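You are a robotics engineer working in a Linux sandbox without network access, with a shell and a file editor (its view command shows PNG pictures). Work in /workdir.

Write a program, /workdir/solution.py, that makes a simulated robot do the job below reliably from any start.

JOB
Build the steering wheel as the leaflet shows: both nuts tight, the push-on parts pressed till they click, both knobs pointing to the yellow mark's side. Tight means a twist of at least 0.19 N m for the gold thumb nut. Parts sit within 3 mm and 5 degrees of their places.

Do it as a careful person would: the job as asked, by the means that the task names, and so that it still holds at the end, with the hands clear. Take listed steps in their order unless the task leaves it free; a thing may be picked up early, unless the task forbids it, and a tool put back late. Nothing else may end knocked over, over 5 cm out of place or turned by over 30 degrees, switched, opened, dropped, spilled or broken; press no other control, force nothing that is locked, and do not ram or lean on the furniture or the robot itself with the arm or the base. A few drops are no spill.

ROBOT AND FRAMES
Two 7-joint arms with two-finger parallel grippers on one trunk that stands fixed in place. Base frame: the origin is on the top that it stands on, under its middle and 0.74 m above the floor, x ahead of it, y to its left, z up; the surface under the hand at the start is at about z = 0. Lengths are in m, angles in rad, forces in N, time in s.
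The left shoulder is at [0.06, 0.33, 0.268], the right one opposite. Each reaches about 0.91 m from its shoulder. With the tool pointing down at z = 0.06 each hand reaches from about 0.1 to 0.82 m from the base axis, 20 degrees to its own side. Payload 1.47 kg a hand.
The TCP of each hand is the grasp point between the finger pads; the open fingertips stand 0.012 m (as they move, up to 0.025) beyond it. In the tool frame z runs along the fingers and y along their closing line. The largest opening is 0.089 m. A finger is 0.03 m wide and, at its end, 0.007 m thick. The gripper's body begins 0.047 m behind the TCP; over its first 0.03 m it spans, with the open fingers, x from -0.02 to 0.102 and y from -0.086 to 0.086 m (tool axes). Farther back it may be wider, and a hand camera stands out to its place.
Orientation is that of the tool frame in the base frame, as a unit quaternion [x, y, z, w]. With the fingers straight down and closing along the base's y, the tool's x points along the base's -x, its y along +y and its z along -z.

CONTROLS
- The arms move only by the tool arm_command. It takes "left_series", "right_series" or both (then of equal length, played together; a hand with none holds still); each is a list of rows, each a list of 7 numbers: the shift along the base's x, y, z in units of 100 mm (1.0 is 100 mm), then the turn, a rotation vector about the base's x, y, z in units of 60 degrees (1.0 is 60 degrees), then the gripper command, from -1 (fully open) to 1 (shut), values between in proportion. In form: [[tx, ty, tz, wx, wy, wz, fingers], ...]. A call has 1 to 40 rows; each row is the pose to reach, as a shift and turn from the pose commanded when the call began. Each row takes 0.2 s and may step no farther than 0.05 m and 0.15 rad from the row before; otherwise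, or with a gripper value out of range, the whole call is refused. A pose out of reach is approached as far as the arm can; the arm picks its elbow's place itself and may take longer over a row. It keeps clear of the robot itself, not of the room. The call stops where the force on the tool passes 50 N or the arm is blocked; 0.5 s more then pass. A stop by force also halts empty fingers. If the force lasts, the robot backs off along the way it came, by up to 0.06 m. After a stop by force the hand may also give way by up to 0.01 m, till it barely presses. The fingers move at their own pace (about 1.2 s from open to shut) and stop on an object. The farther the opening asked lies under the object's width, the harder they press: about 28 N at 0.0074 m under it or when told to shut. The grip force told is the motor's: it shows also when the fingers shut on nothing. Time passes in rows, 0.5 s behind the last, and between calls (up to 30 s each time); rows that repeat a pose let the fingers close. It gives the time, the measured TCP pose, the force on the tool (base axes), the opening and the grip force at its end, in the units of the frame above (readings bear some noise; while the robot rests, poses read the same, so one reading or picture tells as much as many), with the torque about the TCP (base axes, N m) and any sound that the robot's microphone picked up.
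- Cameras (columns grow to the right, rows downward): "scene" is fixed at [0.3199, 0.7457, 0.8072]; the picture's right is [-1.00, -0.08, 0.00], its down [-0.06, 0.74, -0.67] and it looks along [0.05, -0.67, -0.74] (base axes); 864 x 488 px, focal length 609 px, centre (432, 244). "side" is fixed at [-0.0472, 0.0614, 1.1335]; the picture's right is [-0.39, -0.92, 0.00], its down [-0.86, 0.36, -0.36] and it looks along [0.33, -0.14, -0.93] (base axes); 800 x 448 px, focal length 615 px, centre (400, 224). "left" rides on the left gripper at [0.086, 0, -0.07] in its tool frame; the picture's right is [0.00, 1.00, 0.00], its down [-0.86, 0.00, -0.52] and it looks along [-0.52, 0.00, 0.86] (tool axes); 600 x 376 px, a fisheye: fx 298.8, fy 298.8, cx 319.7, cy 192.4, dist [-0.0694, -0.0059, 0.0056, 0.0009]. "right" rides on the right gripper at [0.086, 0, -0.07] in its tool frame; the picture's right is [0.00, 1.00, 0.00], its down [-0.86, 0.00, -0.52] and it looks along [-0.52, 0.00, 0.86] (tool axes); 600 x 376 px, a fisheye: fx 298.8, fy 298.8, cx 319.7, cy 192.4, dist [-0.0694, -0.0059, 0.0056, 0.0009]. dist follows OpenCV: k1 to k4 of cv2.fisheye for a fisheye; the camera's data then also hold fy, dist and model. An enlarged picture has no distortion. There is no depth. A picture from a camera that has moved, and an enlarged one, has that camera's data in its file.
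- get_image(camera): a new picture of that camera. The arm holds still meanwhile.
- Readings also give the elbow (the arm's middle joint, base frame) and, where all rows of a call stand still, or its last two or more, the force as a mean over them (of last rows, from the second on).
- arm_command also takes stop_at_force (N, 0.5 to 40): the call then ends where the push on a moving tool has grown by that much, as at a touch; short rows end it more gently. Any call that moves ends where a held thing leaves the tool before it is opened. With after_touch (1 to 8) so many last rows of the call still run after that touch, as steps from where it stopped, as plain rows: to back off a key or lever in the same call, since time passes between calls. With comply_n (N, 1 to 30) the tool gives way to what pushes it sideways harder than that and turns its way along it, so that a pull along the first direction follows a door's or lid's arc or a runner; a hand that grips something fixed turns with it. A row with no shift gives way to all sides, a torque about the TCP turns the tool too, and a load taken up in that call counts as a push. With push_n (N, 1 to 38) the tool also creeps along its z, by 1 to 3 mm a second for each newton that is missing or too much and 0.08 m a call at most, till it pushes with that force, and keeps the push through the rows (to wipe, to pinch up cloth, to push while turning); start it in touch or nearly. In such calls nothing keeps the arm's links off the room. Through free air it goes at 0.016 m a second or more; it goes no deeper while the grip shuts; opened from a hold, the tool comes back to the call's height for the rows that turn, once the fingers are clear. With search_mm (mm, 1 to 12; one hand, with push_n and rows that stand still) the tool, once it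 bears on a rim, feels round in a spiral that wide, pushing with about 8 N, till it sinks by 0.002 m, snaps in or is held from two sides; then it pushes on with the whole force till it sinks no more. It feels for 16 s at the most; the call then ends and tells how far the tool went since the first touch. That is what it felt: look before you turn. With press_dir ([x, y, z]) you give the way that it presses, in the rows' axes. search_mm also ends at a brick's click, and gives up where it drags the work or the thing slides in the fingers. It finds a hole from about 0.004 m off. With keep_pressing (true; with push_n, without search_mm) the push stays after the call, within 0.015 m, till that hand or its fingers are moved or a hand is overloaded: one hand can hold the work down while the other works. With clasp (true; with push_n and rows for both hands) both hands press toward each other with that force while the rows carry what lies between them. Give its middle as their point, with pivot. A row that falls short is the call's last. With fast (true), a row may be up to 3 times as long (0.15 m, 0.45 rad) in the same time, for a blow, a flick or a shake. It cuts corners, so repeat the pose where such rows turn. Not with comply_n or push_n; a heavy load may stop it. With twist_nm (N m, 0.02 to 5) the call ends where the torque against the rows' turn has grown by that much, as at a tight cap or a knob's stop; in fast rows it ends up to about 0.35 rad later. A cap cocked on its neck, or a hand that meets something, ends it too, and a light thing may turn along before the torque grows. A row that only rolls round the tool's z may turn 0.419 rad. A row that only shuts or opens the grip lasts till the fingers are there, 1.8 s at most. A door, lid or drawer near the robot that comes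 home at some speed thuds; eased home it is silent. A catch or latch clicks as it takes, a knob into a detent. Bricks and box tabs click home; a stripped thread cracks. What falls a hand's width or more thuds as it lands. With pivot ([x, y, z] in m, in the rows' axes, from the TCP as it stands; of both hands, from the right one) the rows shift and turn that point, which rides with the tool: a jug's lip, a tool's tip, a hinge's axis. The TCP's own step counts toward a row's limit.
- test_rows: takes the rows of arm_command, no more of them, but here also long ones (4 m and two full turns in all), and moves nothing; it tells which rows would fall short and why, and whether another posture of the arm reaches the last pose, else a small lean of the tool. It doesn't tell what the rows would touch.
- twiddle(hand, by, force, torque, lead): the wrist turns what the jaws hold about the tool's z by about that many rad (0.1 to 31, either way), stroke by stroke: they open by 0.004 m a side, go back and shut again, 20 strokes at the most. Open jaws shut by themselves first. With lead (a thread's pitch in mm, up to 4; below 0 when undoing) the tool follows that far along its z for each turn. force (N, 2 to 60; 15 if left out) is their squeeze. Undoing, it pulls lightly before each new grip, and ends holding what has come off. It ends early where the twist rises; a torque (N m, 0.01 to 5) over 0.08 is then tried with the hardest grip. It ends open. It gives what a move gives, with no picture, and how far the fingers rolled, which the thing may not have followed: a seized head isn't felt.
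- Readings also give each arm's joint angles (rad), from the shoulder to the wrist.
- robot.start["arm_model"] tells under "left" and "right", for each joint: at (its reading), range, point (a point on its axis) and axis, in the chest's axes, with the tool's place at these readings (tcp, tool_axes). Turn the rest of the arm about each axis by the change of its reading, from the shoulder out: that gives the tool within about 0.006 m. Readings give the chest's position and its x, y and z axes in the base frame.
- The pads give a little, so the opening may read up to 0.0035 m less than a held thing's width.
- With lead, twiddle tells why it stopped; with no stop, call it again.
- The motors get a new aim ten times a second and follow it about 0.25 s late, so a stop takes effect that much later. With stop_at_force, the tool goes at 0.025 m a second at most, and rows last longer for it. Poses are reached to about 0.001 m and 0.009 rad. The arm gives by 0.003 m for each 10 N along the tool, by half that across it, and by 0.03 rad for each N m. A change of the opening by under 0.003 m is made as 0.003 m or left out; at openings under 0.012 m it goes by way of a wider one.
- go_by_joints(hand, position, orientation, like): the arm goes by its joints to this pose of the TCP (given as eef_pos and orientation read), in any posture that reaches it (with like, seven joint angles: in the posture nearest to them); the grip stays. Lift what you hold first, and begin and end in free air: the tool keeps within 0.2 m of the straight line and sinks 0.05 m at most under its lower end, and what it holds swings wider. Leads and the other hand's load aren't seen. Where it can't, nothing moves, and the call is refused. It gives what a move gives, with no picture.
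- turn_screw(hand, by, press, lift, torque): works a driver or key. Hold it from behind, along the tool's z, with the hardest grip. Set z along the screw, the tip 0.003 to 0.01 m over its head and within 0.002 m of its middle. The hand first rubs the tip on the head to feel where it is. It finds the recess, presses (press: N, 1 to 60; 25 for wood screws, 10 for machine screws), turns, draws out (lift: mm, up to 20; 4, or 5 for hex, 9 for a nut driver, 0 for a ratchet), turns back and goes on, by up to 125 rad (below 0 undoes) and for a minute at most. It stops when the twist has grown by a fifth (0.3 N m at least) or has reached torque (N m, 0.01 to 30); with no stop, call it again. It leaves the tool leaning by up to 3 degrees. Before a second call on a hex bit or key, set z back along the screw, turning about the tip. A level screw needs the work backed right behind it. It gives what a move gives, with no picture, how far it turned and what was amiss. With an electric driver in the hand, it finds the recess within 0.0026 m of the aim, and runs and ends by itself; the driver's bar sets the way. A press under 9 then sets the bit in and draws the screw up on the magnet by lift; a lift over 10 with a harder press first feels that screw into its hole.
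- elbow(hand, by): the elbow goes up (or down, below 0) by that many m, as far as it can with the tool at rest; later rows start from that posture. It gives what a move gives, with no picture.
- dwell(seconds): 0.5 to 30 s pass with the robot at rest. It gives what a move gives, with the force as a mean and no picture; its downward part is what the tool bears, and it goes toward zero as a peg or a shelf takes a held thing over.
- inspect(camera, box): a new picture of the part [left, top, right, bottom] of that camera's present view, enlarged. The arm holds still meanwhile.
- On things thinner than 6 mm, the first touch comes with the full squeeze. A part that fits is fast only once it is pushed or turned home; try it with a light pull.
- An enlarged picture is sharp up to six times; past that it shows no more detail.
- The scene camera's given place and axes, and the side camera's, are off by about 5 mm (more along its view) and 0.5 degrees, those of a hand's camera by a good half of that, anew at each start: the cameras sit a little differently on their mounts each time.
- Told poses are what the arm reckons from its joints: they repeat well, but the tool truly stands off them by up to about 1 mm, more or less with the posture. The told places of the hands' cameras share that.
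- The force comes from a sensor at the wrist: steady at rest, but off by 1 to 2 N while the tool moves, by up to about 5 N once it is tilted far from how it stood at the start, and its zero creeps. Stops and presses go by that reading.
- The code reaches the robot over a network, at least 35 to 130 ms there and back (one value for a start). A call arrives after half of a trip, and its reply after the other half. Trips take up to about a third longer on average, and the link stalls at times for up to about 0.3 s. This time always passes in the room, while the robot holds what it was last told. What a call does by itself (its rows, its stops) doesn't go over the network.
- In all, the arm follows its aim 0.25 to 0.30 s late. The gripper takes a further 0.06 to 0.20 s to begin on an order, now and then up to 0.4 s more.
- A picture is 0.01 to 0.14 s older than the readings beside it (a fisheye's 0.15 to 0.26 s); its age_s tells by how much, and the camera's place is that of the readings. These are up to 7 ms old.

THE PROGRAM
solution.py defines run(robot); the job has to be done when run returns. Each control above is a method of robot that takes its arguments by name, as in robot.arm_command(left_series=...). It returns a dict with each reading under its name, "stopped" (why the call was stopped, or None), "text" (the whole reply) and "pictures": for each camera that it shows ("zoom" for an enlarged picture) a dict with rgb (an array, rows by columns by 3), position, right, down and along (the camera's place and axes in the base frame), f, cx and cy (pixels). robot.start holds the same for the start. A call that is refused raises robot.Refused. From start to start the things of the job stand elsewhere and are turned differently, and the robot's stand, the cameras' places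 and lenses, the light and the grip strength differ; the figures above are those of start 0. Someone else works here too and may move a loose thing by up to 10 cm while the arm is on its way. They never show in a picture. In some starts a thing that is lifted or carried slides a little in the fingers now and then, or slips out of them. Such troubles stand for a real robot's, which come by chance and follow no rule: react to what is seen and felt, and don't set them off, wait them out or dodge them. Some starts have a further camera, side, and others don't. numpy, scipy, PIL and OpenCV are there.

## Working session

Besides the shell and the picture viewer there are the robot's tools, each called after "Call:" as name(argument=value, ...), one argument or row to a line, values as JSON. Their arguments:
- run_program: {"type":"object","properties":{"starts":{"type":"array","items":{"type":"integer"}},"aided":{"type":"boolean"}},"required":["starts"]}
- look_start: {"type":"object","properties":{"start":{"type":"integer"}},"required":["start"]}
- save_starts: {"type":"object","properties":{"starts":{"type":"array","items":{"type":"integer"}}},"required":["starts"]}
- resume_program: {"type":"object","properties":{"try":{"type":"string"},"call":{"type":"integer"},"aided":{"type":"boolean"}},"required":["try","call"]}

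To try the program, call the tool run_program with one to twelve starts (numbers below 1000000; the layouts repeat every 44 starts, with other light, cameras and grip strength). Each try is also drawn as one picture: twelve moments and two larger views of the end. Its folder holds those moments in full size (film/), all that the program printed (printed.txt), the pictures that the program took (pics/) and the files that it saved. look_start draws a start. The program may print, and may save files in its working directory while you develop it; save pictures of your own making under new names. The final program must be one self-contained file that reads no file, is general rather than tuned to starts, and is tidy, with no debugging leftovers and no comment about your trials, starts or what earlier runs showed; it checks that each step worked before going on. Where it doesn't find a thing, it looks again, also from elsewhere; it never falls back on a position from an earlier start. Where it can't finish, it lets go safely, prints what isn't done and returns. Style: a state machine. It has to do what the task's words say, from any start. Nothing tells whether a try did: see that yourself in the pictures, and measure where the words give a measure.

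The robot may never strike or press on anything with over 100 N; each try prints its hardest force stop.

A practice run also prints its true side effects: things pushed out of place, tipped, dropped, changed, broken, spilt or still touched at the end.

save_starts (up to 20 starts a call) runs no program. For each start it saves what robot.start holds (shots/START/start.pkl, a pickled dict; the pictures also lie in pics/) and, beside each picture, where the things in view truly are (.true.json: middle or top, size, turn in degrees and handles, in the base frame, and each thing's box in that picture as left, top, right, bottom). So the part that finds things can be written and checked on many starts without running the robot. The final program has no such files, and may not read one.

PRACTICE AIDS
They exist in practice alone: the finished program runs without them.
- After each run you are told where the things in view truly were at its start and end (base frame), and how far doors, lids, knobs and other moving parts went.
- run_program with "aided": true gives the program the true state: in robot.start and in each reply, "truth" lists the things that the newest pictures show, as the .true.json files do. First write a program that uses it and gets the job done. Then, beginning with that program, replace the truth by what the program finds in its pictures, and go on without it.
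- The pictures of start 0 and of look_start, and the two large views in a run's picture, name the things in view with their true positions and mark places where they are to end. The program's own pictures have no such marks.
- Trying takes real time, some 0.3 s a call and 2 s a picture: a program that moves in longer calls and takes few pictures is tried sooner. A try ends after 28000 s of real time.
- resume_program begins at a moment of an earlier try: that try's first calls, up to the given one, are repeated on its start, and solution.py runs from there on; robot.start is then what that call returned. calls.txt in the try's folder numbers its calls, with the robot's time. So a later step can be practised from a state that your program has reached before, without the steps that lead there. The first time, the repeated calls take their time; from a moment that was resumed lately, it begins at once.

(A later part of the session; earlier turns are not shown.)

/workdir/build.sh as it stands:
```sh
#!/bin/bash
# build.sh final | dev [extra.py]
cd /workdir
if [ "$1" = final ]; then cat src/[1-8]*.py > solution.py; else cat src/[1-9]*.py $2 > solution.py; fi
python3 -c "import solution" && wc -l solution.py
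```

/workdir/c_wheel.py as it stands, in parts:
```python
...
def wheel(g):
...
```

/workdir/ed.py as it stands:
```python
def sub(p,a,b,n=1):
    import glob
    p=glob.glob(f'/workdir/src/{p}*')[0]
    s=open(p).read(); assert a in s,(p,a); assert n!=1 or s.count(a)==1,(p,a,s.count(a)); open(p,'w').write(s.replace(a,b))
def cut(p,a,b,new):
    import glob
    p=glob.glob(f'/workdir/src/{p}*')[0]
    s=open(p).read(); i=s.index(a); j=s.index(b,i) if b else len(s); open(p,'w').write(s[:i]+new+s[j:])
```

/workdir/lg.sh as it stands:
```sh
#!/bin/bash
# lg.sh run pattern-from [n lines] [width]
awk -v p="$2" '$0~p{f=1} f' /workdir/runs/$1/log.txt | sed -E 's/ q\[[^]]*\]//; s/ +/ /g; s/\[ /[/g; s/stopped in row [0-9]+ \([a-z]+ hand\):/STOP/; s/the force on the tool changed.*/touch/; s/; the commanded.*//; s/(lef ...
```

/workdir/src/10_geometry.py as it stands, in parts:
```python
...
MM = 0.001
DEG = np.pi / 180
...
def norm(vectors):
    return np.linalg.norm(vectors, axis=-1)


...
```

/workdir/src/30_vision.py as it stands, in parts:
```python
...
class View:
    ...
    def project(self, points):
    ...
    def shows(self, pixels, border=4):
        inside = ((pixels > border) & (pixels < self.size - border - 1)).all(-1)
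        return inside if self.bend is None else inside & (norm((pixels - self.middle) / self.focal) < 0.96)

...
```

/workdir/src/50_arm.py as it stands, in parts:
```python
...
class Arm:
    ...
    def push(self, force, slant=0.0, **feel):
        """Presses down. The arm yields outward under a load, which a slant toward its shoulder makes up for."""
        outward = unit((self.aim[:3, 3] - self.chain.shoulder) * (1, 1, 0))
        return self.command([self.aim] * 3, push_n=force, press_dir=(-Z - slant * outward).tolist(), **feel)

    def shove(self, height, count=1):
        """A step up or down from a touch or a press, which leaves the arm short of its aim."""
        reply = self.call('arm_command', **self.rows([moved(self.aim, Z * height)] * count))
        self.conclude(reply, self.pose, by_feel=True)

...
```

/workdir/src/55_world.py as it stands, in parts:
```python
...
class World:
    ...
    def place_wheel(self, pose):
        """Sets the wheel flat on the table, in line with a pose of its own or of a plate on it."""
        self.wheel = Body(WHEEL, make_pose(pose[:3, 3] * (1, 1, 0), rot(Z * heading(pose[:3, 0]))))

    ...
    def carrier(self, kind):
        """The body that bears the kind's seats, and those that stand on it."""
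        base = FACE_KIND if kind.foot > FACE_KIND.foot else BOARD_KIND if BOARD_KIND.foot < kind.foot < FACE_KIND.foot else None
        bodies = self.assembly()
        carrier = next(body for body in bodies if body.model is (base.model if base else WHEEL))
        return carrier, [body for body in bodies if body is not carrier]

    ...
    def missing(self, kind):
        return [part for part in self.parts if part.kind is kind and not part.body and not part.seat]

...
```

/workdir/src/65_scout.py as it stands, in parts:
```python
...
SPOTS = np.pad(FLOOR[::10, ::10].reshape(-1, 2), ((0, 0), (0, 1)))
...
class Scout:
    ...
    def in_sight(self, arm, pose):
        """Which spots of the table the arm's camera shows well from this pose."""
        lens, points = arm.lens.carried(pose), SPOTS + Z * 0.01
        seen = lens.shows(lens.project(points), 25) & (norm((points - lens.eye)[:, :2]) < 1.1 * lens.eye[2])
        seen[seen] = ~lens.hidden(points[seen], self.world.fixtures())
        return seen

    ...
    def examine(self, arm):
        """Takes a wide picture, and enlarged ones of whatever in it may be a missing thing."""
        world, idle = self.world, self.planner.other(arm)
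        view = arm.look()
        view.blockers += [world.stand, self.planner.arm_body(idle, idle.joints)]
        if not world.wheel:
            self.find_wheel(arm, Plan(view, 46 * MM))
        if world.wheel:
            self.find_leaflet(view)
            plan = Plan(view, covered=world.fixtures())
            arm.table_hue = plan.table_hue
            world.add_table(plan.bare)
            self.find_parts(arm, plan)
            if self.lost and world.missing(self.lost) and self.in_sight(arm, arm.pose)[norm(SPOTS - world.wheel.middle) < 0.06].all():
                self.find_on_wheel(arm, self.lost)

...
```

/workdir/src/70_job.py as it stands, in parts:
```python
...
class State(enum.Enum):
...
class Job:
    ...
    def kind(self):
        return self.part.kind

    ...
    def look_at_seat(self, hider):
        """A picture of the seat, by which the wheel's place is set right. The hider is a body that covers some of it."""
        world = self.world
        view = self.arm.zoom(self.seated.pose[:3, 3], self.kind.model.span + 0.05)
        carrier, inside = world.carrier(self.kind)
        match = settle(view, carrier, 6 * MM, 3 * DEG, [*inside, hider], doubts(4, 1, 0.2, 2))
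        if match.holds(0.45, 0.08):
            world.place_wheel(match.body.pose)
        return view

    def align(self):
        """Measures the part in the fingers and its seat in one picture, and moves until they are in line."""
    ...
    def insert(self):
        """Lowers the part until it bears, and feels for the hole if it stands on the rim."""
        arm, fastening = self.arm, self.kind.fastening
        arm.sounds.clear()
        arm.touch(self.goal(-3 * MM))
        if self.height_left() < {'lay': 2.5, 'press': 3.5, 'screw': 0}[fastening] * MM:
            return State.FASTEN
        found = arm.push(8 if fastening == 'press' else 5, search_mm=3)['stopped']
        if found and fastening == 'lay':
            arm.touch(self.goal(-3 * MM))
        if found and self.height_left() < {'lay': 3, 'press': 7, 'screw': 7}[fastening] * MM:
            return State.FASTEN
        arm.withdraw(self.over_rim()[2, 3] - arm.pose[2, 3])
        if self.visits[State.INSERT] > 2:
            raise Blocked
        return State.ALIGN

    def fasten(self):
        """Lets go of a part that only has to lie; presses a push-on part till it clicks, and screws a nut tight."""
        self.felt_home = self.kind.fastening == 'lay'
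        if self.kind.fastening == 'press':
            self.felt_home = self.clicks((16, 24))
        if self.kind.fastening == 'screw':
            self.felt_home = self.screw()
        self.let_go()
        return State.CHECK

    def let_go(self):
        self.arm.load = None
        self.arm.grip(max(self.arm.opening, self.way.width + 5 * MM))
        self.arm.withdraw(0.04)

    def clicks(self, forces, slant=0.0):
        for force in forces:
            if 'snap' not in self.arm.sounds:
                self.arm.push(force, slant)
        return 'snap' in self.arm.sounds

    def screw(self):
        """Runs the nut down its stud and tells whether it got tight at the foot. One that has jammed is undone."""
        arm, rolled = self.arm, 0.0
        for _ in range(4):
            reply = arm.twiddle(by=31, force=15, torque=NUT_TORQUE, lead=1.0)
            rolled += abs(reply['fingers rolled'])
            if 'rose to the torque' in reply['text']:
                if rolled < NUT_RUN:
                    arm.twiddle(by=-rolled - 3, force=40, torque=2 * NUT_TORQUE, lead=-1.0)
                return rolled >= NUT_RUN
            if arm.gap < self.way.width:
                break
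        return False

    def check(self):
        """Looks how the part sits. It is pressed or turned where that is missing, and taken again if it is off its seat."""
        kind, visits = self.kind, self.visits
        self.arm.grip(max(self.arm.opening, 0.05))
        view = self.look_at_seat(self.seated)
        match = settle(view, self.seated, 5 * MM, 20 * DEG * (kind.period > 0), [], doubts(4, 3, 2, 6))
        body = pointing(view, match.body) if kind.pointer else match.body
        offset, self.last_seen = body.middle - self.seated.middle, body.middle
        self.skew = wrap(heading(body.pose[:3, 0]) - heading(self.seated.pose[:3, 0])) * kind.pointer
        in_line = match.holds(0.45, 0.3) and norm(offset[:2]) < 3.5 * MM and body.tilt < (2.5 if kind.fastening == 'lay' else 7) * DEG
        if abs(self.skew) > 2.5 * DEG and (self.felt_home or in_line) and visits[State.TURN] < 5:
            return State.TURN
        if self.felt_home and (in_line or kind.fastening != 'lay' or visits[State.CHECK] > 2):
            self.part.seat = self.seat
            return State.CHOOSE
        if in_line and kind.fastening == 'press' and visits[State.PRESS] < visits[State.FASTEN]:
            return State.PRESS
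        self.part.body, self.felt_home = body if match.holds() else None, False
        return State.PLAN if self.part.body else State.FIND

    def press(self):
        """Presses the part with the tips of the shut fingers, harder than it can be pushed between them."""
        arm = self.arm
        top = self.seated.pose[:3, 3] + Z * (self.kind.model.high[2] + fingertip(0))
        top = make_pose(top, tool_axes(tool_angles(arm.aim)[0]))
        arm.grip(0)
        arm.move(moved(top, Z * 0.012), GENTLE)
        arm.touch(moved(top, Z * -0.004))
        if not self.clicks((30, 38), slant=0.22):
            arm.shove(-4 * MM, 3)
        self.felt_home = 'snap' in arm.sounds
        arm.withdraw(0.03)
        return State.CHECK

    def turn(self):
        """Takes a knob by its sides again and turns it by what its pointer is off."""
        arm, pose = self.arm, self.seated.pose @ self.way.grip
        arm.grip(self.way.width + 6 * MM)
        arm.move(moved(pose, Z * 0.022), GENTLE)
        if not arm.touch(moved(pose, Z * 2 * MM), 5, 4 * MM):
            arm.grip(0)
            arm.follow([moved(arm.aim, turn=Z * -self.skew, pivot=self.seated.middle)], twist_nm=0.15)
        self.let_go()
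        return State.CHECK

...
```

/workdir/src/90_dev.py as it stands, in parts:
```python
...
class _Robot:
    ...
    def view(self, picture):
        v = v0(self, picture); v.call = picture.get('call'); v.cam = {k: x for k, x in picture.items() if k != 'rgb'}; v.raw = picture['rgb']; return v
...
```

```bash
cd /workdir && ./lg.sh 026_start3 "== ALIGN orange" 62 170
```

```text
== ALIGN orange knob (-35, -33) t96 real 353
 settle #76 sh0.44 su0.92 ev421 face plate [377. -70.6 71.3] y-90.3 t0.0 ERR [-1. -0.6 -2.7] y-0.3 T0
 in_fingers #76 sh0.88 su0.82 ev67 orange knob [342.9 -35.2 95.9] y-88.3 t0.2 ERR [-0.1 -0.2 -2.1] y2.7 T0
 pointing orange knob [342.9 -35.2 95.9] y-90.2 t0.2 ERR [-0.1 -0.2 -2.1] y0.8 T0
 77 t98 a1 r [344.4 -34.7 119.8] y-75.2 l0.2 g19.6 F[0.5 -0.3 -0.4] 
== INSERT orange knob (-35, -33) t98 real 366
 78 t99 a1 r [344.5 -34.6 119.8] y-67.6 l0.1 g19.6 F[0. -0.5 -0.5] 
 79 t102 a11 r [344.8 -34.4 101.3] y-67.0 l0.1 g19.6 F[0.1 -0.5 0.7] {'sf': 3} STOP touch
== FASTEN orange knob (-35, -33) t102 real 383
 80 t103 a3 r [345.8 -33.4 100.6] y-67.0 l0.2 g19.6 F[-5.4 -5.3 18.1] {'push_n': 16}
 81 t104 a3 r [345.5 -33.6 96.7] y-66.9 l0.2 g19.6 F[-6.2 -6. 19. ] {'push_n': 24} heard: snap
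 82 t106 a1 r [345.3 -33.8 96.6] y-67.0 l0.2 g25.6 F[-0.4 -0.6 -0.2] 
 83 t107 a1 r [344.4 -34.6 118. ] y-67.0 l0.2 g25.6 F[-0.1 -0.5 -0.3] 
 84 t108 a1 r [344.5 -34.6 136.5] y-67.0 l0.2 g25.6 F[0.5 -0.5 -0.1] 
== CHECK orange knob (-35, -33) t108 real 411
 85 t109 a1 r [344.6 -34.6 136.6] y-67.2 l0.2 g50.4 F[0.6 -0.1 -0.5] 
 settle #87 sh0.61 su0.91 ev577 face plate [378. -70.4 70.9] y-90.8 t0.1 ERR [0. -0.4 -3.1] y0.2 T0
 settle #87 sh1.00 su0.99 ev117 orange knob [345.2 -34.3 78.7] y-83.4 t0.7 ERR [-0.8 -0.3 -1.3] y0.6 T0
 pointing orange knob [345.2 -34.3 78.7] y-83.6 t0.7 ERR [-0.8 -0.3 -1.3] y0.4 T0
== TURN orange knob (-35, -33) t110 real 420
 88 t112 a1 r [344.6 -34.6 136.5] y-67.2 l0.2 g26.5 F[0.7 0. -0.4] 
 89 t113 a2 r [346.1 -34.8 121.2] y-76.0 l-0.1 g26.5 F[0.2 -0.3 0.2] 
 90 t114 a5 r [346.1 -34.8 101.3] y-76.0 l-0.1 g26.5 F[-0.1 -0.5 -0.2] {'sf': 5}
 91 t116 a1 r [346.1 -34.9 101.2] y-76.0 l-0.1 g19.6 F[0. -0.4 -0.3] 
 92 t117 a1 r [345.9 -34.8 101.5] y-77.7 l-0.1 g20.0 F[-1.4 -0.2 1. ] {'twist_nm': 0.15} STOP the torque grew by the amount asked
 93 t118 a1 r [345.9 -35. 101. ] y-77.2 l-0.1 g24.5 F[0.1 -0.4 -0.4] 
 94 t118 a1 r [345.9 -35.2 131.6] y-77.2 l-0.1 g24.5 F[0.3 0. 0.5] 
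 95 t119 a1 r [346.2 -35.1 141.3] y-77.2 l-0.1 g24.5 F[0.4 -0.5 0. ] 
== CHECK orange knob (-35, -33) t119 real 452
 96 t120 a1 r [346.1 -35.1 140.4] y-77.2 l-0.1 g49.7 F[0. -0.5 -0.5] 
 settle #98 sh0.67 su0.85 ev549 face plate [377.7 -70. 71.3] y-90.8 t0.1 ERR [-0.3 -1. -2.7] y0.2 T0
 settle #98 sh1.00 su0.96 ev111 orange knob [345.2 -34.4 78.6] y-83.4 t0.6 ERR [-0.8 -0.4 -1.4] y0.6 T0
 pointing orange knob [345.2 -34.4 78.6] y-83.4 t0.6 ERR [-0.8 -0.4 -1.4] y0.6 T0
== TURN orange knob (-35, -33) t122 real 459
 99 t123 a1 r [346.1 -35.1 140.4] y-77.2 l-0.1 g25.6 F[0.2 -0.4 -0.4] 
 100 t124 a2 r [345. -34.8 121.5] y-76.0 l-0.1 g25.6 F[-0.1 -0.3 0.1] 
 101 t126 a5 r [345.5 -34.8 101.5] y-76.0 l-0.1 g25.6 F[0.1 -0.6 0.4] {'sf': 5}
 102 t127 a1 r [345.5 -34.8 101.6] y-76.0 l-0.1 g19.6 F[0.4 -0.7 0.5] 
 103 t128 a1 r [345.9 -34.5 101.8] y-79.0 l-0.0 g20.0 F[-0.6 0.1 0.6] {'twist_nm': 0.15} STOP the torque grew by the amount asked
 104 t129 a1 r [345.9 -34.6 101.6] y-79.0 l-0.0 g24.5 F[0.1 -0.3 0.2] 
 105 t130 a1 r [345.4 -34.6 131.4] y-79.0 l-0.0 g24.5 F[-0.1 -0.1 -0.4] 
 106 t131 a1 r [345.6 -34.3 142.2] y-79.0 l-0.0 g24.5 F[0.3 -0.2 -0.4] 
== CHECK orange knob (-35, -33) t131 real 487
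 107 t132 a1 r [345.6 -34.3 142.2] y-79.0 l-0.0 g49.7 F[0. -0.2 -0.4] 
 settle #109 sh0.64 su0.87 ev558 face plate [377.1 -70.2 71.4] y-91.9 t0.1 ERR [-0.9 -0.2 -2.6] y0.1 T0
 settle #109 sh1.00 su0.99 ev117 orange knob [345.2 -34. 78.5] y-84.9 t0.4 ERR [-0.8 -0. -1.5] y0.1 T0
 pointing orange knob [345.2 -34. 78.5] y-85.0 t0.4 ERR [-0.8 -0. -1.5] y0.0 T0
== TURN orange knob (-35, -33) t133 real 494
 110 t135 a1 r [345.6 -34.3 142.2] y-79.0 l-0.0 g25.6 F[0.2 -0.1 -0.5] 
 111 t136 a2 r [345.6 -34.3 121.7] y-76.9 l0.0 g25.6 F[0.2 -0.3 -0.1] 
 112 t138 a6 r [346.2 -34.1 101.7] y-76.9 l0.0 g25.6 F[0.1 -0.3 -0.2] {'sf': 5}
 113 t139 a1 r [346.2 -34.1 101.7] y-77.0 l-0.0 g19.6 F[-0.1 -0.5 0.1] 
 114 t140 a1 r [346.5 -33.9 102.1] y-80.0 l-0.0 g20.0 F[-1.1 -0.4 1. ] {'twist_nm': 0.15} STOP the torque grew by the amount asked
 115 t141 a1 r [346.5 -33.9 102. ] y-79.4 l-0.0 g24.5 F[-0.3 -0.6 0.1] 
 116 t142 a1 r [346.4 -34.7 132.1] y-79.6 l0.2 g24.5 F[0.2 -1.2 0. ] 
 117 t143 a1 r [346.6 -33.9 141.9] y-79.4 l-0.0 g24.5 F[0. 0.1 -0.4] 
== CHECK orange knob (-35, -33) t143 real 516
 118 t144 a1 r [346.6 -33.8 141.8] y-79.4 l-0.0 g49.7 F[-0.1 -0.1 -0.4] 
 settle #120 sh0.61 su0.90 ev570 face plate [377.5 -70.6 71.4] y-92.2 t0.1 ERR [-0.5 -0.6 -2.6] y-0.2 T0
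 settle #120 sh1.00 su0.99 ev119 orange knob [345.8 -34.2 78.6] y-84.9 t0.7 ERR [-0.2 -0.2 -1.4] y0.1 T0
 pointing orange knob [345.8 -34.2 78.6] y-84.9 t0.7 ERR [-0.2 -0.2 -1.4] y0.1 T0
== TURN orange knob (-35, -33) t145 real 522
```

```bash
cd /workdir && for s in 1 2 3 4; do echo "--- $s"; awk '/== ALIGN purple/{f=1} /== CHOOSE purple/{f=0} f' runs/026_start$s/log.txt | grep -E "pointing|face plate|push_n|twist_nm|touch|in_fing" | sed -E 's/ q\[[^]]*\]//; s/ +/ /g; s/\[ /[/g; s/stopped in row.*hand\):/STOP/; s/the force on the tool changed.*/touch/; s/; the commanded.*//' | cut -c1-140; done
```

```text
--- 1
 settle #152 sh0.58 su0.85 ev472 face plate [378.9 -69.9 71.5] y-90.4 t0.3 ERR [0.9 0.1 -2.5] y-0.4 T0
 in_fingers #152 sh0.86 su0.89 ev81 purple knob [344.9 -101.1 96.4] y-90.7 t0.2 ERR [0.9 -0.1 -1.6] y-2.7 T0
 pointing purple knob [344.9 -101.1 96.4] y-86.7 t0.2 ERR [0.9 -0.1 -1.6] y1.3 T0
 settle #155 sh0.59 su0.83 ev438 face plate [378.7 -69.8 71.4] y-90.4 t0.3 ERR [0.7 0.2 -2.6] y-0.4 T0
 in_fingers #155 sh0.86 su0.92 ev88 purple knob [345.4 -104.5 98.2] y-94.1 t0.2 ERR [1.4 0.5 -1.8] y-2.1 T0
 pointing purple knob [345.4 -104.5 98.2] y-90.9 t0.2 ERR [1.4 0.5 -1.8] y1.1 T0
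 158 t199 arm_3 r [345.2 -105.4 100.2] y86.4 l-0.3 g19.9 F[-4.9 -1.7 15.2] {'push_n': 16}
 159 t200 arm_3 r [345.3 -105. 95.8] y86.4 l-0.3 g19.9 F[-6.1 -3.4 19.6] {'push_n': 24}
 settle #165 sh0.67 su0.97 ev730 face plate [379.4 -69.4 71.4] y-90.4 t0.3 ERR [1.4 -0.4 -2.6] y-0.4 T0
 pointing purple knob [346.5 -103.9 79.8] y-89.4 t1.0 ERR [1.5 0.1 -1.2] y-0.4 T0
 169 t213 arm_3 r [346. -104.3 113.4] y86.3 l-0.1 g0.0 F[-5.4 -6.6 28.7] {'push_n': 30} heard: snap
 settle #174 sh0.67 su0.87 ev586 face plate [378.7 -70.1 71.6] y-90.4 t0.3 ERR [1.7 -0.1 -2.4] y-0.4 T0
 pointing purple knob [345.4 -104.8 78.6] y-89.4 t1.0 ERR [1.4 0.2 -1.4] y-0.4 T0
--- 2
 settle #149 sh0.54 su0.83 ev399 face plate [378.3 -22.1 76.3] y-88.6 t0.0 ERR [-0.7 -2.1 2.3] y0.4 T0
 in_fingers #149 sh0.84 su0.86 ev74 purple knob [347.5 -58.5 99.6] y-89.1 t0.1 ERR [0.5 -0.5 1.6] y-1.1 T0
 pointing purple knob [347.5 -58.5 99.6] y-87.7 t0.1 ERR [0.5 -0.5 1.6] y0.3 T0
 152 t213 arm_3 l [343.9 -54.1 101.1] y75.8 l0.3 g19.6 F[0. 0. 1.9] {'push_n': 8, 'search_mm': 3} the left tool went since the first touch: 
 153 t214 arm_3 l [344.7 -55. 100.8] y75.9 l0.5 g19.6 F[-3.3 6.5 16.3] {'push_n': 16}
 154 t215 arm_3 l [344.8 -56.1 97.5] y75.8 l0.6 g19.6 F[-4.9 6.4 19.8] {'push_n': 24}
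 settle #160 sh0.53 su0.84 ev423 face plate [377. -23.1 76.3] y-90.1 t0.1 ERR [-0. -2.1 2.3] y-0.1 T0
 pointing purple knob [344. -58.5 84.5] y-86.1 t1.2 ERR [-1. -1.5 3.5] y-0.1 T0
 165 t227 arm_1 l [344.2 -58.2 101.9] y71.0 l-0.2 g20.0 F[0.3 0. 0.5] {'twist_nm': 0.15}
 settle #171 sh0.48 su0.84 ev380 face plate [377. -22.9 76.4] y-90.1 t0.1 ERR [0. -1.9 2.4] y-0.1 T0
 pointing purple knob [344. -58.2 84.6] y-90.5 t1.2 ERR [0. -2.2 3.6] y-0.5 T0
 175 t239 arm_3 l [343.7 -57.6 113.6] y71.1 l-0.0 g0.0 F[-4.8 6.5 26.2] {'push_n': 30} heard: snap
 settle #180 sh0.50 su0.91 ev485 face plate [376.9 -22.1 76.1] y-90.3 t0.1 ERR [-0.1 -2.1 2.1] y-0.3 T0
 pointing purple knob [343.7 -57.2 83.2] y-90.3 t1.1 ERR [-0.3 -2.2 3.2] y-0.3 T0
--- 3
 settle #161 sh0.28 su0.97 ev374 face plate [377.8 -68.5 76.6] y-92.2 t0.1 ERR [-0.2 1.5 2.6] y-0.2 T0
 in_fingers #161 sh0.85 su0.94 ev93 purple knob [341.9 -103.8 100.8] y-93.3 t0.1 ERR [-1.1 0.2 1.8] y-0.3 T0
 pointing purple knob [341.9 -103.8 100.8] y-93.7 t0.1 ERR [-1.1 0.2 1.8] y-0.7 T0
 settle #164 sh0.28 su0.98 ev370 face plate [377.8 -68.2 76.5] y-92.3 t0.2 ERR [-0.2 1.8 2.5] y-0.3 T0
 in_fingers #164 sh0.84 su0.96 ev94 purple knob [343.8 -100.9 98. ] y-92.2 t0.1 ERR [-1.2 1.1 3. ] y-0.2 T0
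 pointing purple knob [343.8 -100.9 98. ] y-92.6 t0.1 ERR [-1.2 1.1 3. ] y-0.6 T0
 167 t210 arm_3 l [341.7 -103. 101.2] y-104.8 l-0.4 g19.6 F[0.3 -0.4 0.6] {'push_n': 8, 'search_mm': 3} the left tool went since the first t
 168 t211 arm_3 l [342.7 -104.5 100.5] y-104.8 l-0.6 g19.6 F[-2.7 4.3 17.6] {'push_n': 16}
 169 t213 arm_3 l [342.9 -105.3 96.9] y-104.9 l-0.6 g19.6 F[-3.4 4.5 19.8] {'push_n': 24}
 settle #175 sh0.29 su0.99 ev390 face plate [377.2 -68.6 76.3] y-92.6 t0.2 ERR [-0.8 1.4 2.3] y-0.6 T0
 pointing purple knob [342.6 -102.6 84. ] y-88.8 t0.3 ERR [-0.4 1.4 3. ] y0.2 T0
 180 t225 arm_1 l [343.2 -102.3 101.6] y-111.3 l0.2 g20.0 F[0.4 -0.3 0.5] {'twist_nm': 0.15}
 settle #186 sh0.30 su1.00 ev407 face plate [377.3 -68.7 76.4] y-92.7 t0.2 ERR [-0.7 1.3 2.4] y0.3 T0
 pointing purple knob [342.2 -102.4 84.1] y-93.3 t0.2 ERR [-0.8 1.6 3.1] y-0.3 T0
 190 t237 arm_3 l [343.2 -102.2 113.8] y-111.3 l-0.3 g0.0 F[-3.3 5. 25.2] {'push_n': 30} heard: snap
 settle #195 sh0.30 su1.00 ev406 face plate [376.8 -67.6 76.4] y-92.7 t0.2 ERR [-0.2 1.4 2.4] y0.3 T0
 pointing purple knob [342. -101.3 82.9] y-93.5 t0.2 ERR [-1. 1.7 2.9] y-0.5 T0
--- 4
 settle #144 sh0.56 su0.70 ev267 face plate [327.2 -71.9 73.9] y-90.5 t0.2 ERR [0.2 -1.9 -0.1] y-0.5 T0
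 in_fingers #144 sh0.88 su0.92 ev91 purple knob [294.4 -103.7 98.1] y-90.2 t0.1 ERR [0.4 -0.7 0.1] y-2.2 T0
 pointing purple knob [294.4 -103.7 98.1] y-87.0 t0.1 ERR [0.4 -0.7 0.1] y1.0 T0
 settle #147 sh0.54 su0.72 ev282 face plate [327.2 -71.5 73.9] y-90.5 t0.2 ERR [0.2 -1.5 -0.1] y-0.5 T0
 in_fingers #147 sh0.90 su0.91 ev91 purple knob [293.9 -105.8 98.3] y-92.9 t0.2 ERR [-0.1 -0.8 0.3] y-1.9 T0
 pointing purple knob [293.9 -105.8 98.3] y-90.8 t0.2 ERR [-0.1 -0.8 0.3] y0.2 T0
 150 t201 arm_3 l [294.2 -103.2 100.4] y101.1 l1.3 g19.6 F[1.1 -0.3 1.4] {'push_n': 8, 'search_mm': 3} the left tool went since the first to
 151 t202 arm_3 l [294.3 -104. 99.9] y101.0 l1.4 g19.6 F[-2.5 5.2 16.4] {'push_n': 16}
 152 t203 arm_3 l [294.4 -105.6 97. ] y101.0 l1.6 g19.6 F[-2.8 4.9 20.2] {'push_n': 24}
 settle #158 sh0.55 su0.95 ev589 face plate [328.1 -70.7 73.6] y-90.8 t0.2 ERR [0.1 -0.7 -0.4] y0.2 T0
 pointing purple knob [294.4 -105.7 81.5] y-95.7 t0.6 ERR [0.4 -0.7 0.5] y0.3 T0
 163 t215 arm_1 l [293.6 -105.7 101.6] y109.0 l-0.0 g19.9 F[0.3 0.3 0.3] {'twist_nm': 0.15}
 settle #169 sh0.52 su0.84 ev423 face plate [327.8 -70.8 73.2] y-91.0 t0.3 ERR [0.8 -0.8 -0.8] y-0.0 T0
 pointing purple knob [294.5 -105.7 81.9] y-93.6 t1.0 ERR [0.5 -1.7 0.9] y-0.6 T0
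 174 t227 arm_1 l [294.4 -105.7 101.9] y106.8 l-0.0 g19.9 F[0.4 0. 0.4] {'twist_nm': 0.15}
 settle #180 sh0.51 su0.83 ev409 face plate [327.7 -70.6 73.1] y-91.0 t0.4 ERR [0.7 -0.6 -0.9] y-0.0 T0
 pointing purple knob [294. -105.7 81.9] y-90.6 t1.0 ERR [-0. -1.7 0.9] y-0.6 T0
 184 t238 arm_3 l [293.6 -105.9 113.3] y106.7 l0.1 g0.0 F[-3.5 7.4 28. ] {'push_n': 30} heard: snap
 settle #189 sh0.52 su0.85 ev439 face plate [327.6 -70.5 73.1] y-91.1 t0.3 ERR [0.6 -0.5 -0.9] y-0.1 T0
 pointing purple knob [293.9 -105.1 80.2] y-90.2 t0.5 ERR [-0.1 -1.1 0.2] y-0.2 T0
```

```bash
cd /workdir && for s in 1 2 3 4; do echo "--- $s"; awk '/== DROPPED/{f=1} f' runs/026_start$s/log.txt | grep -E "==|askew|recogn|NOTED|hue" | sed -E 's/ +/ /g; s/\[ /[/g' | cut -c1-130 | awk '/hue fails/{h++; next} {print}' | awk '!/su0\.[0-3]/' | head -14; done
```

```text
--- 1
== DROPPED yellow cap (-58, 0) t416 real 1528
== FIND yellow cap (-58, 0) t419 real 1533
== FINISH yellow cap (-58, 0) t561 real 1810
--- 2
== DROPPED yellow cap (-58, 0) t461 real 1613
== FIND yellow cap (-58, 0) t465 real 1618
== FINISH yellow cap (-58, 0) t589 real 1858
--- 3
== DROPPED yellow cap (-58, 0) t470 real 1560
== FIND yellow cap (-58, 0) t474 real 1567
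== FINISH yellow cap (-58, 0) t599 real 1808
--- 4
== DROPPED yellow cap (-58, 0) t403 real 1489
== FIND yellow cap (-58, 0) t408 real 1495
== FINISH yellow cap (-58, 0) t516 real 1713
```

```bash
cd /workdir && ./lg.sh 026_start2 "== DROPPED" 24 150; for s in 1 2 3 4; do awk '/== FIND yellow/{f=1} f' runs/026_start$s/log.txt | grep -c askew; done; ls runs/026_start2/pics | tail -80 | head -12
```

```text
== DROPPED yellow cap (-58, 0) t461 real 1613
 344 t462 a1 l [361.9 29. 124.9] y-147.7 l0.0 g49.6 F[-0.1 -0.1 0. ] 
 345 t465 go_b0 l [305.1 85.3 300.6] y135.1 l9.9 g49.6 F[0. 0. 0.1] 
== FIND yellow cap (-58, 0) t465 real 1618
 settle #347 sh0.13 su0.94 ev194 leaflet [641.2 -76.5 132.7] y-91.8 t55.0 ERR [9.2 4.5 -0.3] y2.2 T0
 348 t468 go_b0 l [406.5 129.4 360.1] y149.9 l20.0 g49.6 F[0. -0.1 0. ] 
 settle #350 sh0.38 su0.97 ev526 leaflet [631.3 -80.1 132.7] y-94.5 t55.0 ERR [-0.7 0.9 -0.3] y-0.5 T0
 351 t473 go_b0 r [309.8 -330.6 359.9] y179.8 l20.0 g49.6 F[-0.5 0.6 0.6] 
 settle #353 sh0.35 su0.84 ev338 leaflet [634.1 -79.3 132.7] y-94.3 t55.0 ERR [2.1 1.7 -0.3] y-0.3 T0
 354 t479 go_b0 l [310.8 329.9 359.3] y-89.8 l19.8 g49.6 F[-0.1 0.3 -0.2] 
 settle #356 sh0.26 su1.00 ev347 leaflet [618.3 -91.9 132.7] y-99.0 t55.0
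 357 t482 go_b0 r [460.3 -329.9 359.6] y179.8 l19.9 g49.6 F[-0.5 0.6 0.4] 
 settle #359 sh0.49 su0.54 ev51 leaflet [631.8 -87.5 132.7] y-94.3 t55.0 ERR [-0.2 -6.5 -0.3] y-0.3 T0
 360 t487 go_b0 r [460. -330.5 360. ] y89.9 l20.0 g49.6 F[-0.2 0.8 -0.2] 
 settle #362 sh0.58 su0.45 ev-70 leaflet [631.6 -74.5 132.7] y-94.3 t55.0 ERR [-0.4 6.5 -0.3] y-0.3 T0
 363 t490 go_b0 l [276.4 455. 360.1] y-60.2 l19.8 g49.6 F[-0.6 0.2 0.4] 
 settle #365 sh0.00 su0.00 ev0 leaflet [652.6 0.2 132.7] y-91.9 t55.0 ERR [20.6 81.2 -0.3] y2.1 T0
 366 t494 go_b0 r [59.8 -580.4 359.9] y-0.1 l19.9 g49.6 F[0. 0.6 0.2] 
 settle #368 sh0.00 su0.00 ev0 leaflet [648.2 -8.9 132.7] y-89.2 t55.0
 369 t499 go_b0 l [611.1 329.5 359.6] y-179.9 l19.7 g49.6 F[0. 0.3 -0.1] 
 settle #371 sh0.63 su0.47 ev-38 leaflet [624.8 -99.2 132.7] y-94.7 t55.0
 372 t504 go_b0 r [296.6 -330.7 346.4] y-179.9 l-6.5 g49.6 F[-0.4 0.8 0.1] 
 373 t507 go_b0 r [59.8 -80.5 360. ] y0.2 l19.9 g49.6 F[-0.2 1. -0.2] 
 settle #375 sh0.00 su0.00 ev0 leaflet [649.9 -10.7 132.7] y-87.7 t55.0
0
0
0
0
262_zoom.json
262_zoom.png
272_zoom.json
272_zoom.png
275_zoom.json
275_zoom.png
285_zoom.json
285_zoom.png
295_zoom.json
295_zoom.png
302_zoom.json
302_zoom.png
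```

```bash
cd /workdir && python3 - <<'E'
from ed import *
sub('65',"""            if self.lost and world.missing(self.lost) and self.in_sight(arm, arm.pose)[norm(SPOTS - world.wheel.middle) < 0.06].all():
""","""            in_full_view = view.shows(view.project(world.wheel.middle), 90) and norm(view.eye - world.wheel.middle) < 0.5
            if self.lost and world.missing(self.lost) and in_full_view:
""")
sub('70',"""            world.place_wheel(match.body.pose)
        return view
""","""            world.place_wheel(match.body.pose)
            view.eye = view.eye - Z * (match.body.middle - carrier.middle)[2]
        return view
""")
cut('70',"    def fasten(self)","    def let_go(",'''    def fasten(self):
        """Screws a nut tight, and lets go. A push-on part is pressed only when it has been seen to stand right."""
        self.felt_home = self.screw() if self.kind.fastening == 'screw' else self.kind.fastening == 'lay'
        self.let_go()
        return State.CHECK

''')
cut('70',"    def clicks(self","    def screw(","")
sub('70',"""        if abs(self.skew) > 2.5 * DEG and (self.felt_home or in_line) and visits[State.TURN] < 5:
            return State.TURN
""","")
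sub('70',"""            return State.PRESS
""","""            return State.TURN if abs(self.skew) > 1.8 * DEG and visits[State.TURN] < 5 else State.PRESS
""")
sub('70',"""        \"\"\"Presses the part with the tips of the shut fingers, harder than it can be pushed between them.\"\"\"""",
"""        \"\"\"Presses the part with the tips of the shut fingers, ever harder until it clicks.\"\"\"""")
sub('70',"""        if not self.clicks((30, 38), slant=0.22):
            arm.shove(-4 * MM, 3)
""","""        for force in (20, 30, 38):
            if 'snap' not in arm.sounds:
                arm.push(force, slant=0.35)
        if 'snap' not in arm.sounds:
            arm.shove(-2.5 * MM, 3)
""")
sub('70',"arm.push(8 if fastening == 'press' else 5, search_mm=3)","arm.push(6, search_mm=3)")
sub('70',"""        \"\"\"Takes a knob by its sides again and turns it by what its pointer is off.\"\"\"""","""        \"\"\"Takes a knob by its sides again and turns it by what its pointer is off; once it has clicked it is fast.\"\"\"""")
sub('70',"twist_nm=0.15","twist_nm=0.1")
E
./build.sh dev; cat dev.py; sed -n 1,60p t_plan.py; ls runs/026_start2/pics | grep -v zoom | sed -n '1,400p' | grep png | tr '\n' ' '
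```

```text
2027 solution.py
import sys,glob,pickle,json,numpy as np,cv2
np.set_printoptions(suppress=True,linewidth=200,precision=2)
import types
S=types.ModuleType('sol'); sys.modules['sol']=S
exec(compile(''.join(open(f).read() for f in sorted(glob.glob('/workdir/src/[1-8]*.py'))),'sol','exec'),S.__dict__)
globals().update({k:v for k,v in S.__dict__.items() if not k.startswith('__')})
from mont import mont
from lib0 import truth
def load(f): return pickle.load(open(f,'rb'))
def toolpose(p):
    h=p['hand']; st=p['state']; return make_pose(st[h+'_eef_pos'],Rotation.from_quat(st[h+'_orientation']).as_matrix())
def draw(view,bodies,others=(),k=1.5,crop=None,text=None):
    im=cv2.resize((255*(view.rgb[...,::-1].clip(0,255)/255)**.65).astype(np.uint8),None,fx=k,fy=k,interpolation=cv2.INTER_CUBIC)
    for b in bodies:
        e=outline(view,b,[o for o in others if o is not b])
        if not len(e.points): continue
        fin=max(0.7*MM*view.scale(b.pose[:3,3]),1.6); o,st=trace(view,e,fin)
        for x,oo,ss in zip(view.project(e.points),o,st): cv2.circle(im,tuple(int(v) for v in ((x+.5)*k-.5)*16),12,(0,255,0) if abs(oo)<0.6*fin and ss>0.36 else (0,0,255),-1,cv2.LINE_AA,4)
    if crop:
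        c=view.project(bodies[0].pose[:3,3])*k; r=int(crop*view.scale(bodies[0].pose[:3,3])*k); im=cv2.resize(cv2.getRectSubPix(im,(2*r,2*r),(float(c[0]),float(c[1]))),(450,450))
    if text: cv2.putText(im,text,(4,16),0,0.5,(0,255,255),1,cv2.LINE_AA)
    return im
def bundle(views,make,par,pose,fixed=(),shifts=None,reaches=(3,2,1.2,.8,.7,.7),viewsig=.4,posesig=(20,20,.01,.01,.01,50),others=None,dsig=3):
    """joint fit of model dimensions, pose, a shared camera offset (shifts = tool axes per view) and per-view offsets"""
    from scipy.optimize import least_squares
    names=[k for k in par if k not in fixed]; m=len(names); nv=len(views); x=np.r_[[par[k] for k in names],np.zeros(9+3*nv)]; x0=x.copy()
    def un(x):
        P=dict(par); P.update(zip(names,x[:m])); M=moved(pose,x[m:m+3]*MM,x[m+3:m+6]*MM)
        return make(type('o',(),P)),P,[moved(M,-(x[m+9+3*v:m+12+3*v]+(shifts[v]@x[m+6:m+9] if shifts else 0))*MM) for v in range(nv)],M
    for it,reach in enumerate(reaches):
        mod,P,Ms,M=un(x); rows=[]
        alt=[]
        for j in range(m):
            y=x.copy(); y[j]+=0.2; alt.append(un(y)[0])
        A=[];b=[];w=[]
        for v,(vw,Mv) in enumerate(zip(views,Ms)):
            sc=vw.scale(Mv[:3,3]); rad=max(reach*MM*sc,1.6)
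            for si,so in enumerate(mod.solids):
                if so.look is None: continue
                one=Model(*[s if k==si else __import__('copy').copy(s) for k,s in enumerate(mod.solids)])
                for k,s in enumerate(one.solids):
                    if k!=si: s.look=None
                try: e=outline(vw,Body(one,Mv),others[v] if others else (),4)
                except ValueError: continue
                if not len(e.points): continue
                o,st=trace(vw,e,rad); px=vw.project(e.points)
                sl=np.stack([((vw.project(e.points+1e-4*a)-px)*e.normals).sum(1)/1e-4 for a in np.eye(3)],1)*MM
                def sup(md): return (e.normals@vw.project(apply(Mv,md.solids[si].corners)).T).max(1)
                s0=sup(mod); J=np.zeros((len(o),len(x)))
                for j in range(m): J[:,j]=(sup(alt[j])-s0)/0.2
                J[:,m:m+3]=sl; J[:,m+3:m+6]=np.cross(e.points-Mv[:3,3],sl); J[:,m+9+3*v:m+12+3*v]=-sl
                if shifts: J[:,m+6:m+9]=-sl@shifts[v]
                A.append(J/rad); b.append(o/rad); w.append(np.clip(st-.2,0,1)*e.weights/(3*MM)*9)
        A=np.vstack(A); b=np.concatenate(b); w=np.concatenate(w)
        sig=np.r_[np.full(m,.01 if it==0 else 2),posesig,[dsig]*3,[viewsig]*3*nv]; u=np.zeros(len(x))
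        for soft in(1,.6,.35,.35):
            ww=w/(1+((b-A@u)/soft)**2)**2; H=A.T*ww@A+np.diag(sig**-2.); u=np.linalg.solve(H,A.T@(ww*b)-(x-x0)/sig**2)
        x=x+u
    mod,P,Ms,M=un(x); sd=np.sqrt(np.diag(np.linalg.inv(H)))
    print(', '.join(f'{k}={P[k]:.2f}({s:.2f})' for k,s in zip(names,sd)))
    print('  pose',M[:3,3]*1e3,rotvec(M[:3,:3])/DEG,'delta',x[m+6:m+9],'view sd',x[m+9:].reshape(-1,3).std(0))
    return mod,Ms,x[m+6:m+9]*MM
from t_leads import *
class Fake:
    def __init__(s,st): s.start=st
def setup(s):
    st=load(f'shots/{s}/start.pkl'); T=truth(s); w=World(); w.wheel=twheel(T); w.leaflet=tleaf(T)
    loc=apply(inverse(w.wheel.pose),np.dstack([FLOOR,FLOOR[...,0]*0])); w.add_table((abs(loc[...,0])<.65)&(abs(loc[...,1])<.415))
    for k in KINDS:
        for p,t in zip(w.missing(k),[t for t in T if NAMES[k.name] in t['name']]): p.body=tbody(t,k)
    rd=dict(st); r=Fake(st); arms=[Arm(r,rd,h) for h in('left','right')]
    return w,arms,Planner(w,arms)
def desc(g,p):
    P=p.body.pose@g.grip; y,l=tool_angles(P); y2,l2=tool_angles(g.goal)
    return f"{g.arm.side[0]} c{g.cost:.1f} w{g.width*1e3:.0f} op{(g.opening-g.width)*500:.0f} d{norm(P[:2,3]-g.arm.chain.shoulder[:2]):.2f} lean {l/DEG:.0f}>{l2/DEG:.0f}"
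def put(arm,pose,gap=None,joints=None):
    q=arm.chain.solve(pose) if joints is None else joints; r=arm.readings; h=arm.side
    r[h+'_eef_pos']=pose[:3,3]; r[h+'_orientation']=Rotation.from_matrix(pose[:3,:3]).as_quat(); r[h+'_joint angles']=q; arm.aim=pose
    if gap: r[h+'_finger_gap']=gap
def ways(pl,g,p,k):
    "checks the routes to the grasp and on to the goal"
    arm,idle=g.arm,pl.other(g.arm); out=''; P=p.body.pose@g.grip
    for a,goal in ((idle,pl.parking(idle)),(arm,moved(P,Z*HOVER))):
        if not np.allclose(a.aim,goal) and next(pl.routes(a,goal,None),None) is None: out+=f' NOROUTE-{a.side}'
        put(a,goal)
    low=arm.chain.solve(P); put(arm,moved(P,Z*.02),g.width,arm.chain.solve(moved(P,Z*.02),low)); b=p.body; p.body=None; arm.load=Body(k.model,inverse(g.grip))
    goal=moved(g.goal,Z*(.02 if g.turn is None else (k.rim-k.foot)*MM+OVER_RIM))
    if arm.joints is None or pl.low_route(arm,goal,p) is None:
        out+=' nolow'
        if next(pl.routes(arm,goal,p),None) is None: out+=' NOCARRY'
    arm.load=None; p.body=b; put(arm,moved(g.goal,Z*.045),.05); return out
def play(s,w,arms,pl,verbose):
    t0=time.time(); out=[]
    for k in KINDS:
        for seat in k.seats:
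            p=min([p for p in w.parts if p.kind is k and not p.seat],key=lambda p:apart(p.body.pose,w.seat_pose(k,seat)))
            for it in range(5):
                t1=time.time(); g=pl.best(p,seat); dt=time.time()-t1
                if not g: out.append(f'\n   NONE {k.name} {p.body.middle} {dt:.1f}s'); break
                x=ways(pl,g,p,k)
                if g.turn is not None:
                    if g.cost>4 or dt>6 or x or verbose: out.append(f'\n   mount {k.name} {p.body.middle} {desc(g,p)} {dt:.1f}s{x}')
                    break
                if x or verbose or dt>6 or g.cost>6 or it>1 or False: out.append(f'\n   shift{it} {k.name} {p.body.middle} {desc(g,p)} {dt:.1f}s{x}')
                p.body=pl.fallen(k,Body(k.model,g.goal@inverse(g.grip)))
            p.seat=seat; p.body=None
    print(s,'%.0fs'%(time.time()-t0),*out,flush=True)
if __name__=='__main__':
  for s in map(int,sys.argv[1:]): play(s,*setup(s),len(sys.argv)==2)
000_left.png 000_right.png 000_scene.png 000_side.png 009_left.png 010_right.png 021_left.png 024_right.png 028_left.png 035_right.png 386_left.png 390_left.png 393_right.png 396_left.png 399_right.png 402_right.png 405_left.png 409_right.png 412_left.png 416_right.png 420_left.png 425_right.png 428_left.png 431_right.png 434_left.png 438_left.png 441_right.png 445_right.png 448_right.png 452_left.png 455_left.png 458_right.png 461_left.png 473_right.png 
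```

```bash
cd /workdir && awk '/== CHOOSE hand grip/{n++} n==2' runs/026_start3/log.txt | awk '/== CHOOSE red/{exit} {print}' | grep -E "==|plan|RAISED|in_fing|recogn|face plate|NOTED" | sed -E 's/ +/ /g; s/\[ /[/g' | cut -c1-140 | head -40; for s in 1 2 3 4; do awk '/== INSERT hand grip/{f=1} /== CHOOSE/{f=0} f' runs/026_start$s/log.txt | grep -E "push_n" | sed -E 's/ q\[[^]]*\]//; s/ +/ /g' | cut -c1-150; done
```

```text
== CHOOSE hand grip (118, 0) t310 real 1072
== PLAN red cap (-58, 36) t310 real 1072
 plan right cost 1.9 turn -3.141592653589793 open 35 from [87.9 0. ] to [415.7 -14.4 98.9] [176.9 -0. ] 0.5s
== APPROACH red cap (-58, 36) t310 real 1072
 recognise #254 sh1.00 su0.99 ev65 red cap [303.3 -318.8 6.5] y-4.9 t0.0 ERR [-1.7 -0.8 -0.5] y25.1 T0
 recognise #258 sh1.00 su0.00 ev-67 red cap [307.8 -320.3 6.5] y-4.9 t0.0 ERR [74.8 18.7 -0.5] y27.1 T0
== FIND red cap (-58, 36) t318 real 1115
 recognise #260 sh1.00 su0.99 ev69 red cap [232.9 -339.6 6.5] y0.6 t0.0 ERR [-0.1 -0.6 -0.5] y32.6 T0
 NOTED red cap [232.9 -339.6 6.5] y0.6 t0.0 ERR [-0.1 -0.6 -0.5] y32.6 T0
== PLAN red cap (-58, 36) t318 real 1127
 plan right cost 0.9 turn None open 35 from [-179.4 -30. ] to [329.6 -399.9 30.5] [-179.4 -30. ] 2.0s
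== APPROACH red cap (-58, 36) t318 real 1129
 recognise #265 sh1.00 su0.99 ev69 red cap [232.1 -339.7 6.5] y0.7 t0.0 ERR [-0.9 -0.7 -0.5] y32.7 T0
 recognise #269 sh1.00 su0.99 ev66 red cap [233.3 -339.5 6.5] y1.0 t0.0 ERR [0.3 -0.5 -0.5] y33.0 T0
== GRASP red cap (-58, 36) t331 real 1191
== SET_DOWN red cap (-58, 36) t337 real 1228
 recognise #282 sh1.00 su1.00 ev69 red cap [324.1 -400.7 6.5] y1.3 t0.0 ERR [-0.9 -0.7 -0.5] y33.3 T0
== PLAN red cap (-58, 36) t347 real 1306
 plan right cost 1.7 turn 2.0943951023931957 open 35 from [61.3 -0. ] to [415.7 -14.4 98.9] [86.9 -0. ] 0.1s
== APPROACH red cap (-58, 36) t347 real 1306
 recognise #285 sh1.00 su0.98 ev63 red cap [323.5 -400.4 6.5] y1.6 t0.0 ERR [-1.5 -0.4 -0.5] y33.6 T0
 recognise #289 sh1.00 su0.98 ev65 red cap [323.1 -401.1 6.5] y1.4 t0.0 ERR [-1.9 -1.1 -0.5] y33.4 T0
== GRASP red cap (-58, 36) t356 real 1341
== CARRY red cap (-58, 36) t362 real 1352
== ALIGN red cap (-58, 36) t367 real 1363
 settle #298 sh0.26 su0.98 ev354 face plate [375.7 -68.8 71.5] y-92.7 t0.0 ERR [-1.3 0.2 -2.5] y0.3 T0
 in_fingers #298 sh1.00 su0.42 ev-11 red cap [415.5 -14.4 96.2] y26.8 t0.2 ERR [-0.5 -1.4 0.2] y33.8 T0
 RAISED Blocked ['align:1766']
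== BLOCKED red cap (-58, 36) t368 real 1366
== SET_DOWN red cap (-58, 36) t370 real 1370
 recognise #307 sh1.00 su0.99 ev66 red cap [223.1 50.8 6.5] y57.1 t0.0 ERR [-0.9 -0.2 -0.5] y34.1 T0
== PLAN red cap (-58, 36) t384 real 1395
 plan right cost 1.4 turn 1.832595714594046 open 35 from [-17.9 0. ] to [414.5 -12.6 98.9] [-62.7 -0. ] 0.1s
== APPROACH red cap (-58, 36) t384 real 1395
 recognise #310 sh1.00 su0.99 ev65 red cap [222.9 51.8 6.5] y57.1 t0.0 ERR [-1.1 0.8 -0.5] y34.1 T0
 recognise #314 sh1.00 su1.00 ev67 red cap [222.7 51.8 6.5] y56.9 t0.0 ERR [-1.3 0.8 -0.5] y33.9 T0
== GRASP red cap (-58, 36) t395 real 1412
== CARRY red cap (-58, 36) t400 real 1423
== ALIGN red cap (-58, 36) t403 real 1431
 settle #323 sh0.33 su0.97 ev350 face plate [376.6 -69.9 71.3] y-92.7 t0.0 ERR [-0.4 -0.9 -2.7] y0.3 T0
 196 t246 arm_3 r [ 379.9 -187.6 76. ] y179.4 l-0.1 g28.9 F[-0.4 0.1 0.2] {'push_n': 8, 'search_mm': 3} the right tool went since the first touch: [0.
 197 t247 arm_3 r [ 380.4 -187.6 75.8] y179.5 l-0.2 g28.9 F[-8.4 -3.3 18. ] {'push_n': 16}
 198 t248 arm_3 r [ 380.5 -187.5 75.7] y179.5 l-0.2 g28.9 F[-10.5 -4.3 23.1] {'push_n': 24}
 208 t260 arm_3 r [ 377.2 -186.9 90.4] y179.5 l0.2 g0.0 F[-9.9 -4.4 31.7] {'push_n': 30} heard: snap
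 236 t297 arm_3 l [380.9 47.6 74.9] y179.5 l0.2 g28.9 F[-5.1 4.9 17.5] {'push_n': 16}
 237 t298 arm_3 l [381.2 47.5 74.8] y179.4 l0.1 g28.9 F[-8.3 7.2 25.1] {'push_n': 24}
 247 t311 arm_3 l [380.6 46.5 91.4] y179.4 l0.5 g0.0 F[-6.7 5. 29.7] {'push_n': 30}
 248 t312 arm_3 l [380.2 47.1 90.3] y179.4 l0.5 g0.0 F[-8.6 8.2 40. ] {'push_n': 38} heard: snap
 204 t276 arm_3 r [ 381. -138.1 75.9] y179.7 l0.3 g28.8 F[-4.5 -3.2 15.4] {'push_n': 16}
 205 t277 arm_3 r [ 381.3 -137.9 75.8] y179.8 l0.2 g28.8 F[-8.4 -5.5 25.3] {'push_n': 24}
 215 t289 arm_3 r [ 380.5 -137.2 91.1] y-180.0 l0.7 g0.0 F[-7.4 -1.9 30.1] {'push_n': 30}
 216 t290 arm_3 r [ 380.2 -137.8 90.3] y179.9 l0.6 g0.0 F[-12.7 -6.2 43.3] {'push_n': 38} heard: snap
 245 t325 arm_3 l [379.8 97.5 75.3] y-180.0 l0.6 g28.8 F[-4.5 2.6 15.9] {'push_n': 16}
 246 t326 arm_3 l [379.9 97.4 75.1] y179.9 l0.5 g28.8 F[-7.5 4.5 23.6] {'push_n': 24}
 256 t338 arm_3 l [380.9 96.2 90.7] y179.9 l0.0 g0.0 F[-6.4 5.3 29.5] {'push_n': 30} heard: snap
 217 t267 arm_3 l [385.4 46.8 75.4] y177.4 l0.3 g28.8 F[-4.7 4.4 17.5] {'push_n': 16}
 218 t268 arm_3 l [385.1 47.3 74.6] y177.4 l0.2 g28.8 F[-6.2 5.7 22.4] {'push_n': 24} heard: snap
 245 t304 arm_3 r [ 375.8 -188.1 74.8] y177.3 l-0.0 g28.8 F[-6.6 -3.2 20.8] {'push_n': 16} heard: snap
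 214 t272 arm_3 r [ 330.7 -187.4 75.5] y179.0 l-0.5 g28.8 F[-6.2 -3.3 18.1] {'push_n': 16}
 215 t274 arm_3 r [ 330.7 -187.4 75.4] y179.0 l-0.5 g28.8 F[-8.2 -4.2 23. ] {'push_n': 24} heard: snap
 242 t310 arm_3 l [333.6 47.6 75.1] y179.0 l0.5 g28.8 F[-3.2 4.2 16.8] {'push_n': 16}
 243 t311 arm_3 l [333.8 47.5 75. ] y179.0 l0.5 g28.8 F[-6. 7.2 25. ] {'push_n': 24}
 253 t323 arm_3 l [331. 47.3 90.3] y178.7 l0.2 g0.0 F[-7.5 8.3 32.9] {'push_n': 30} heard: snap
```

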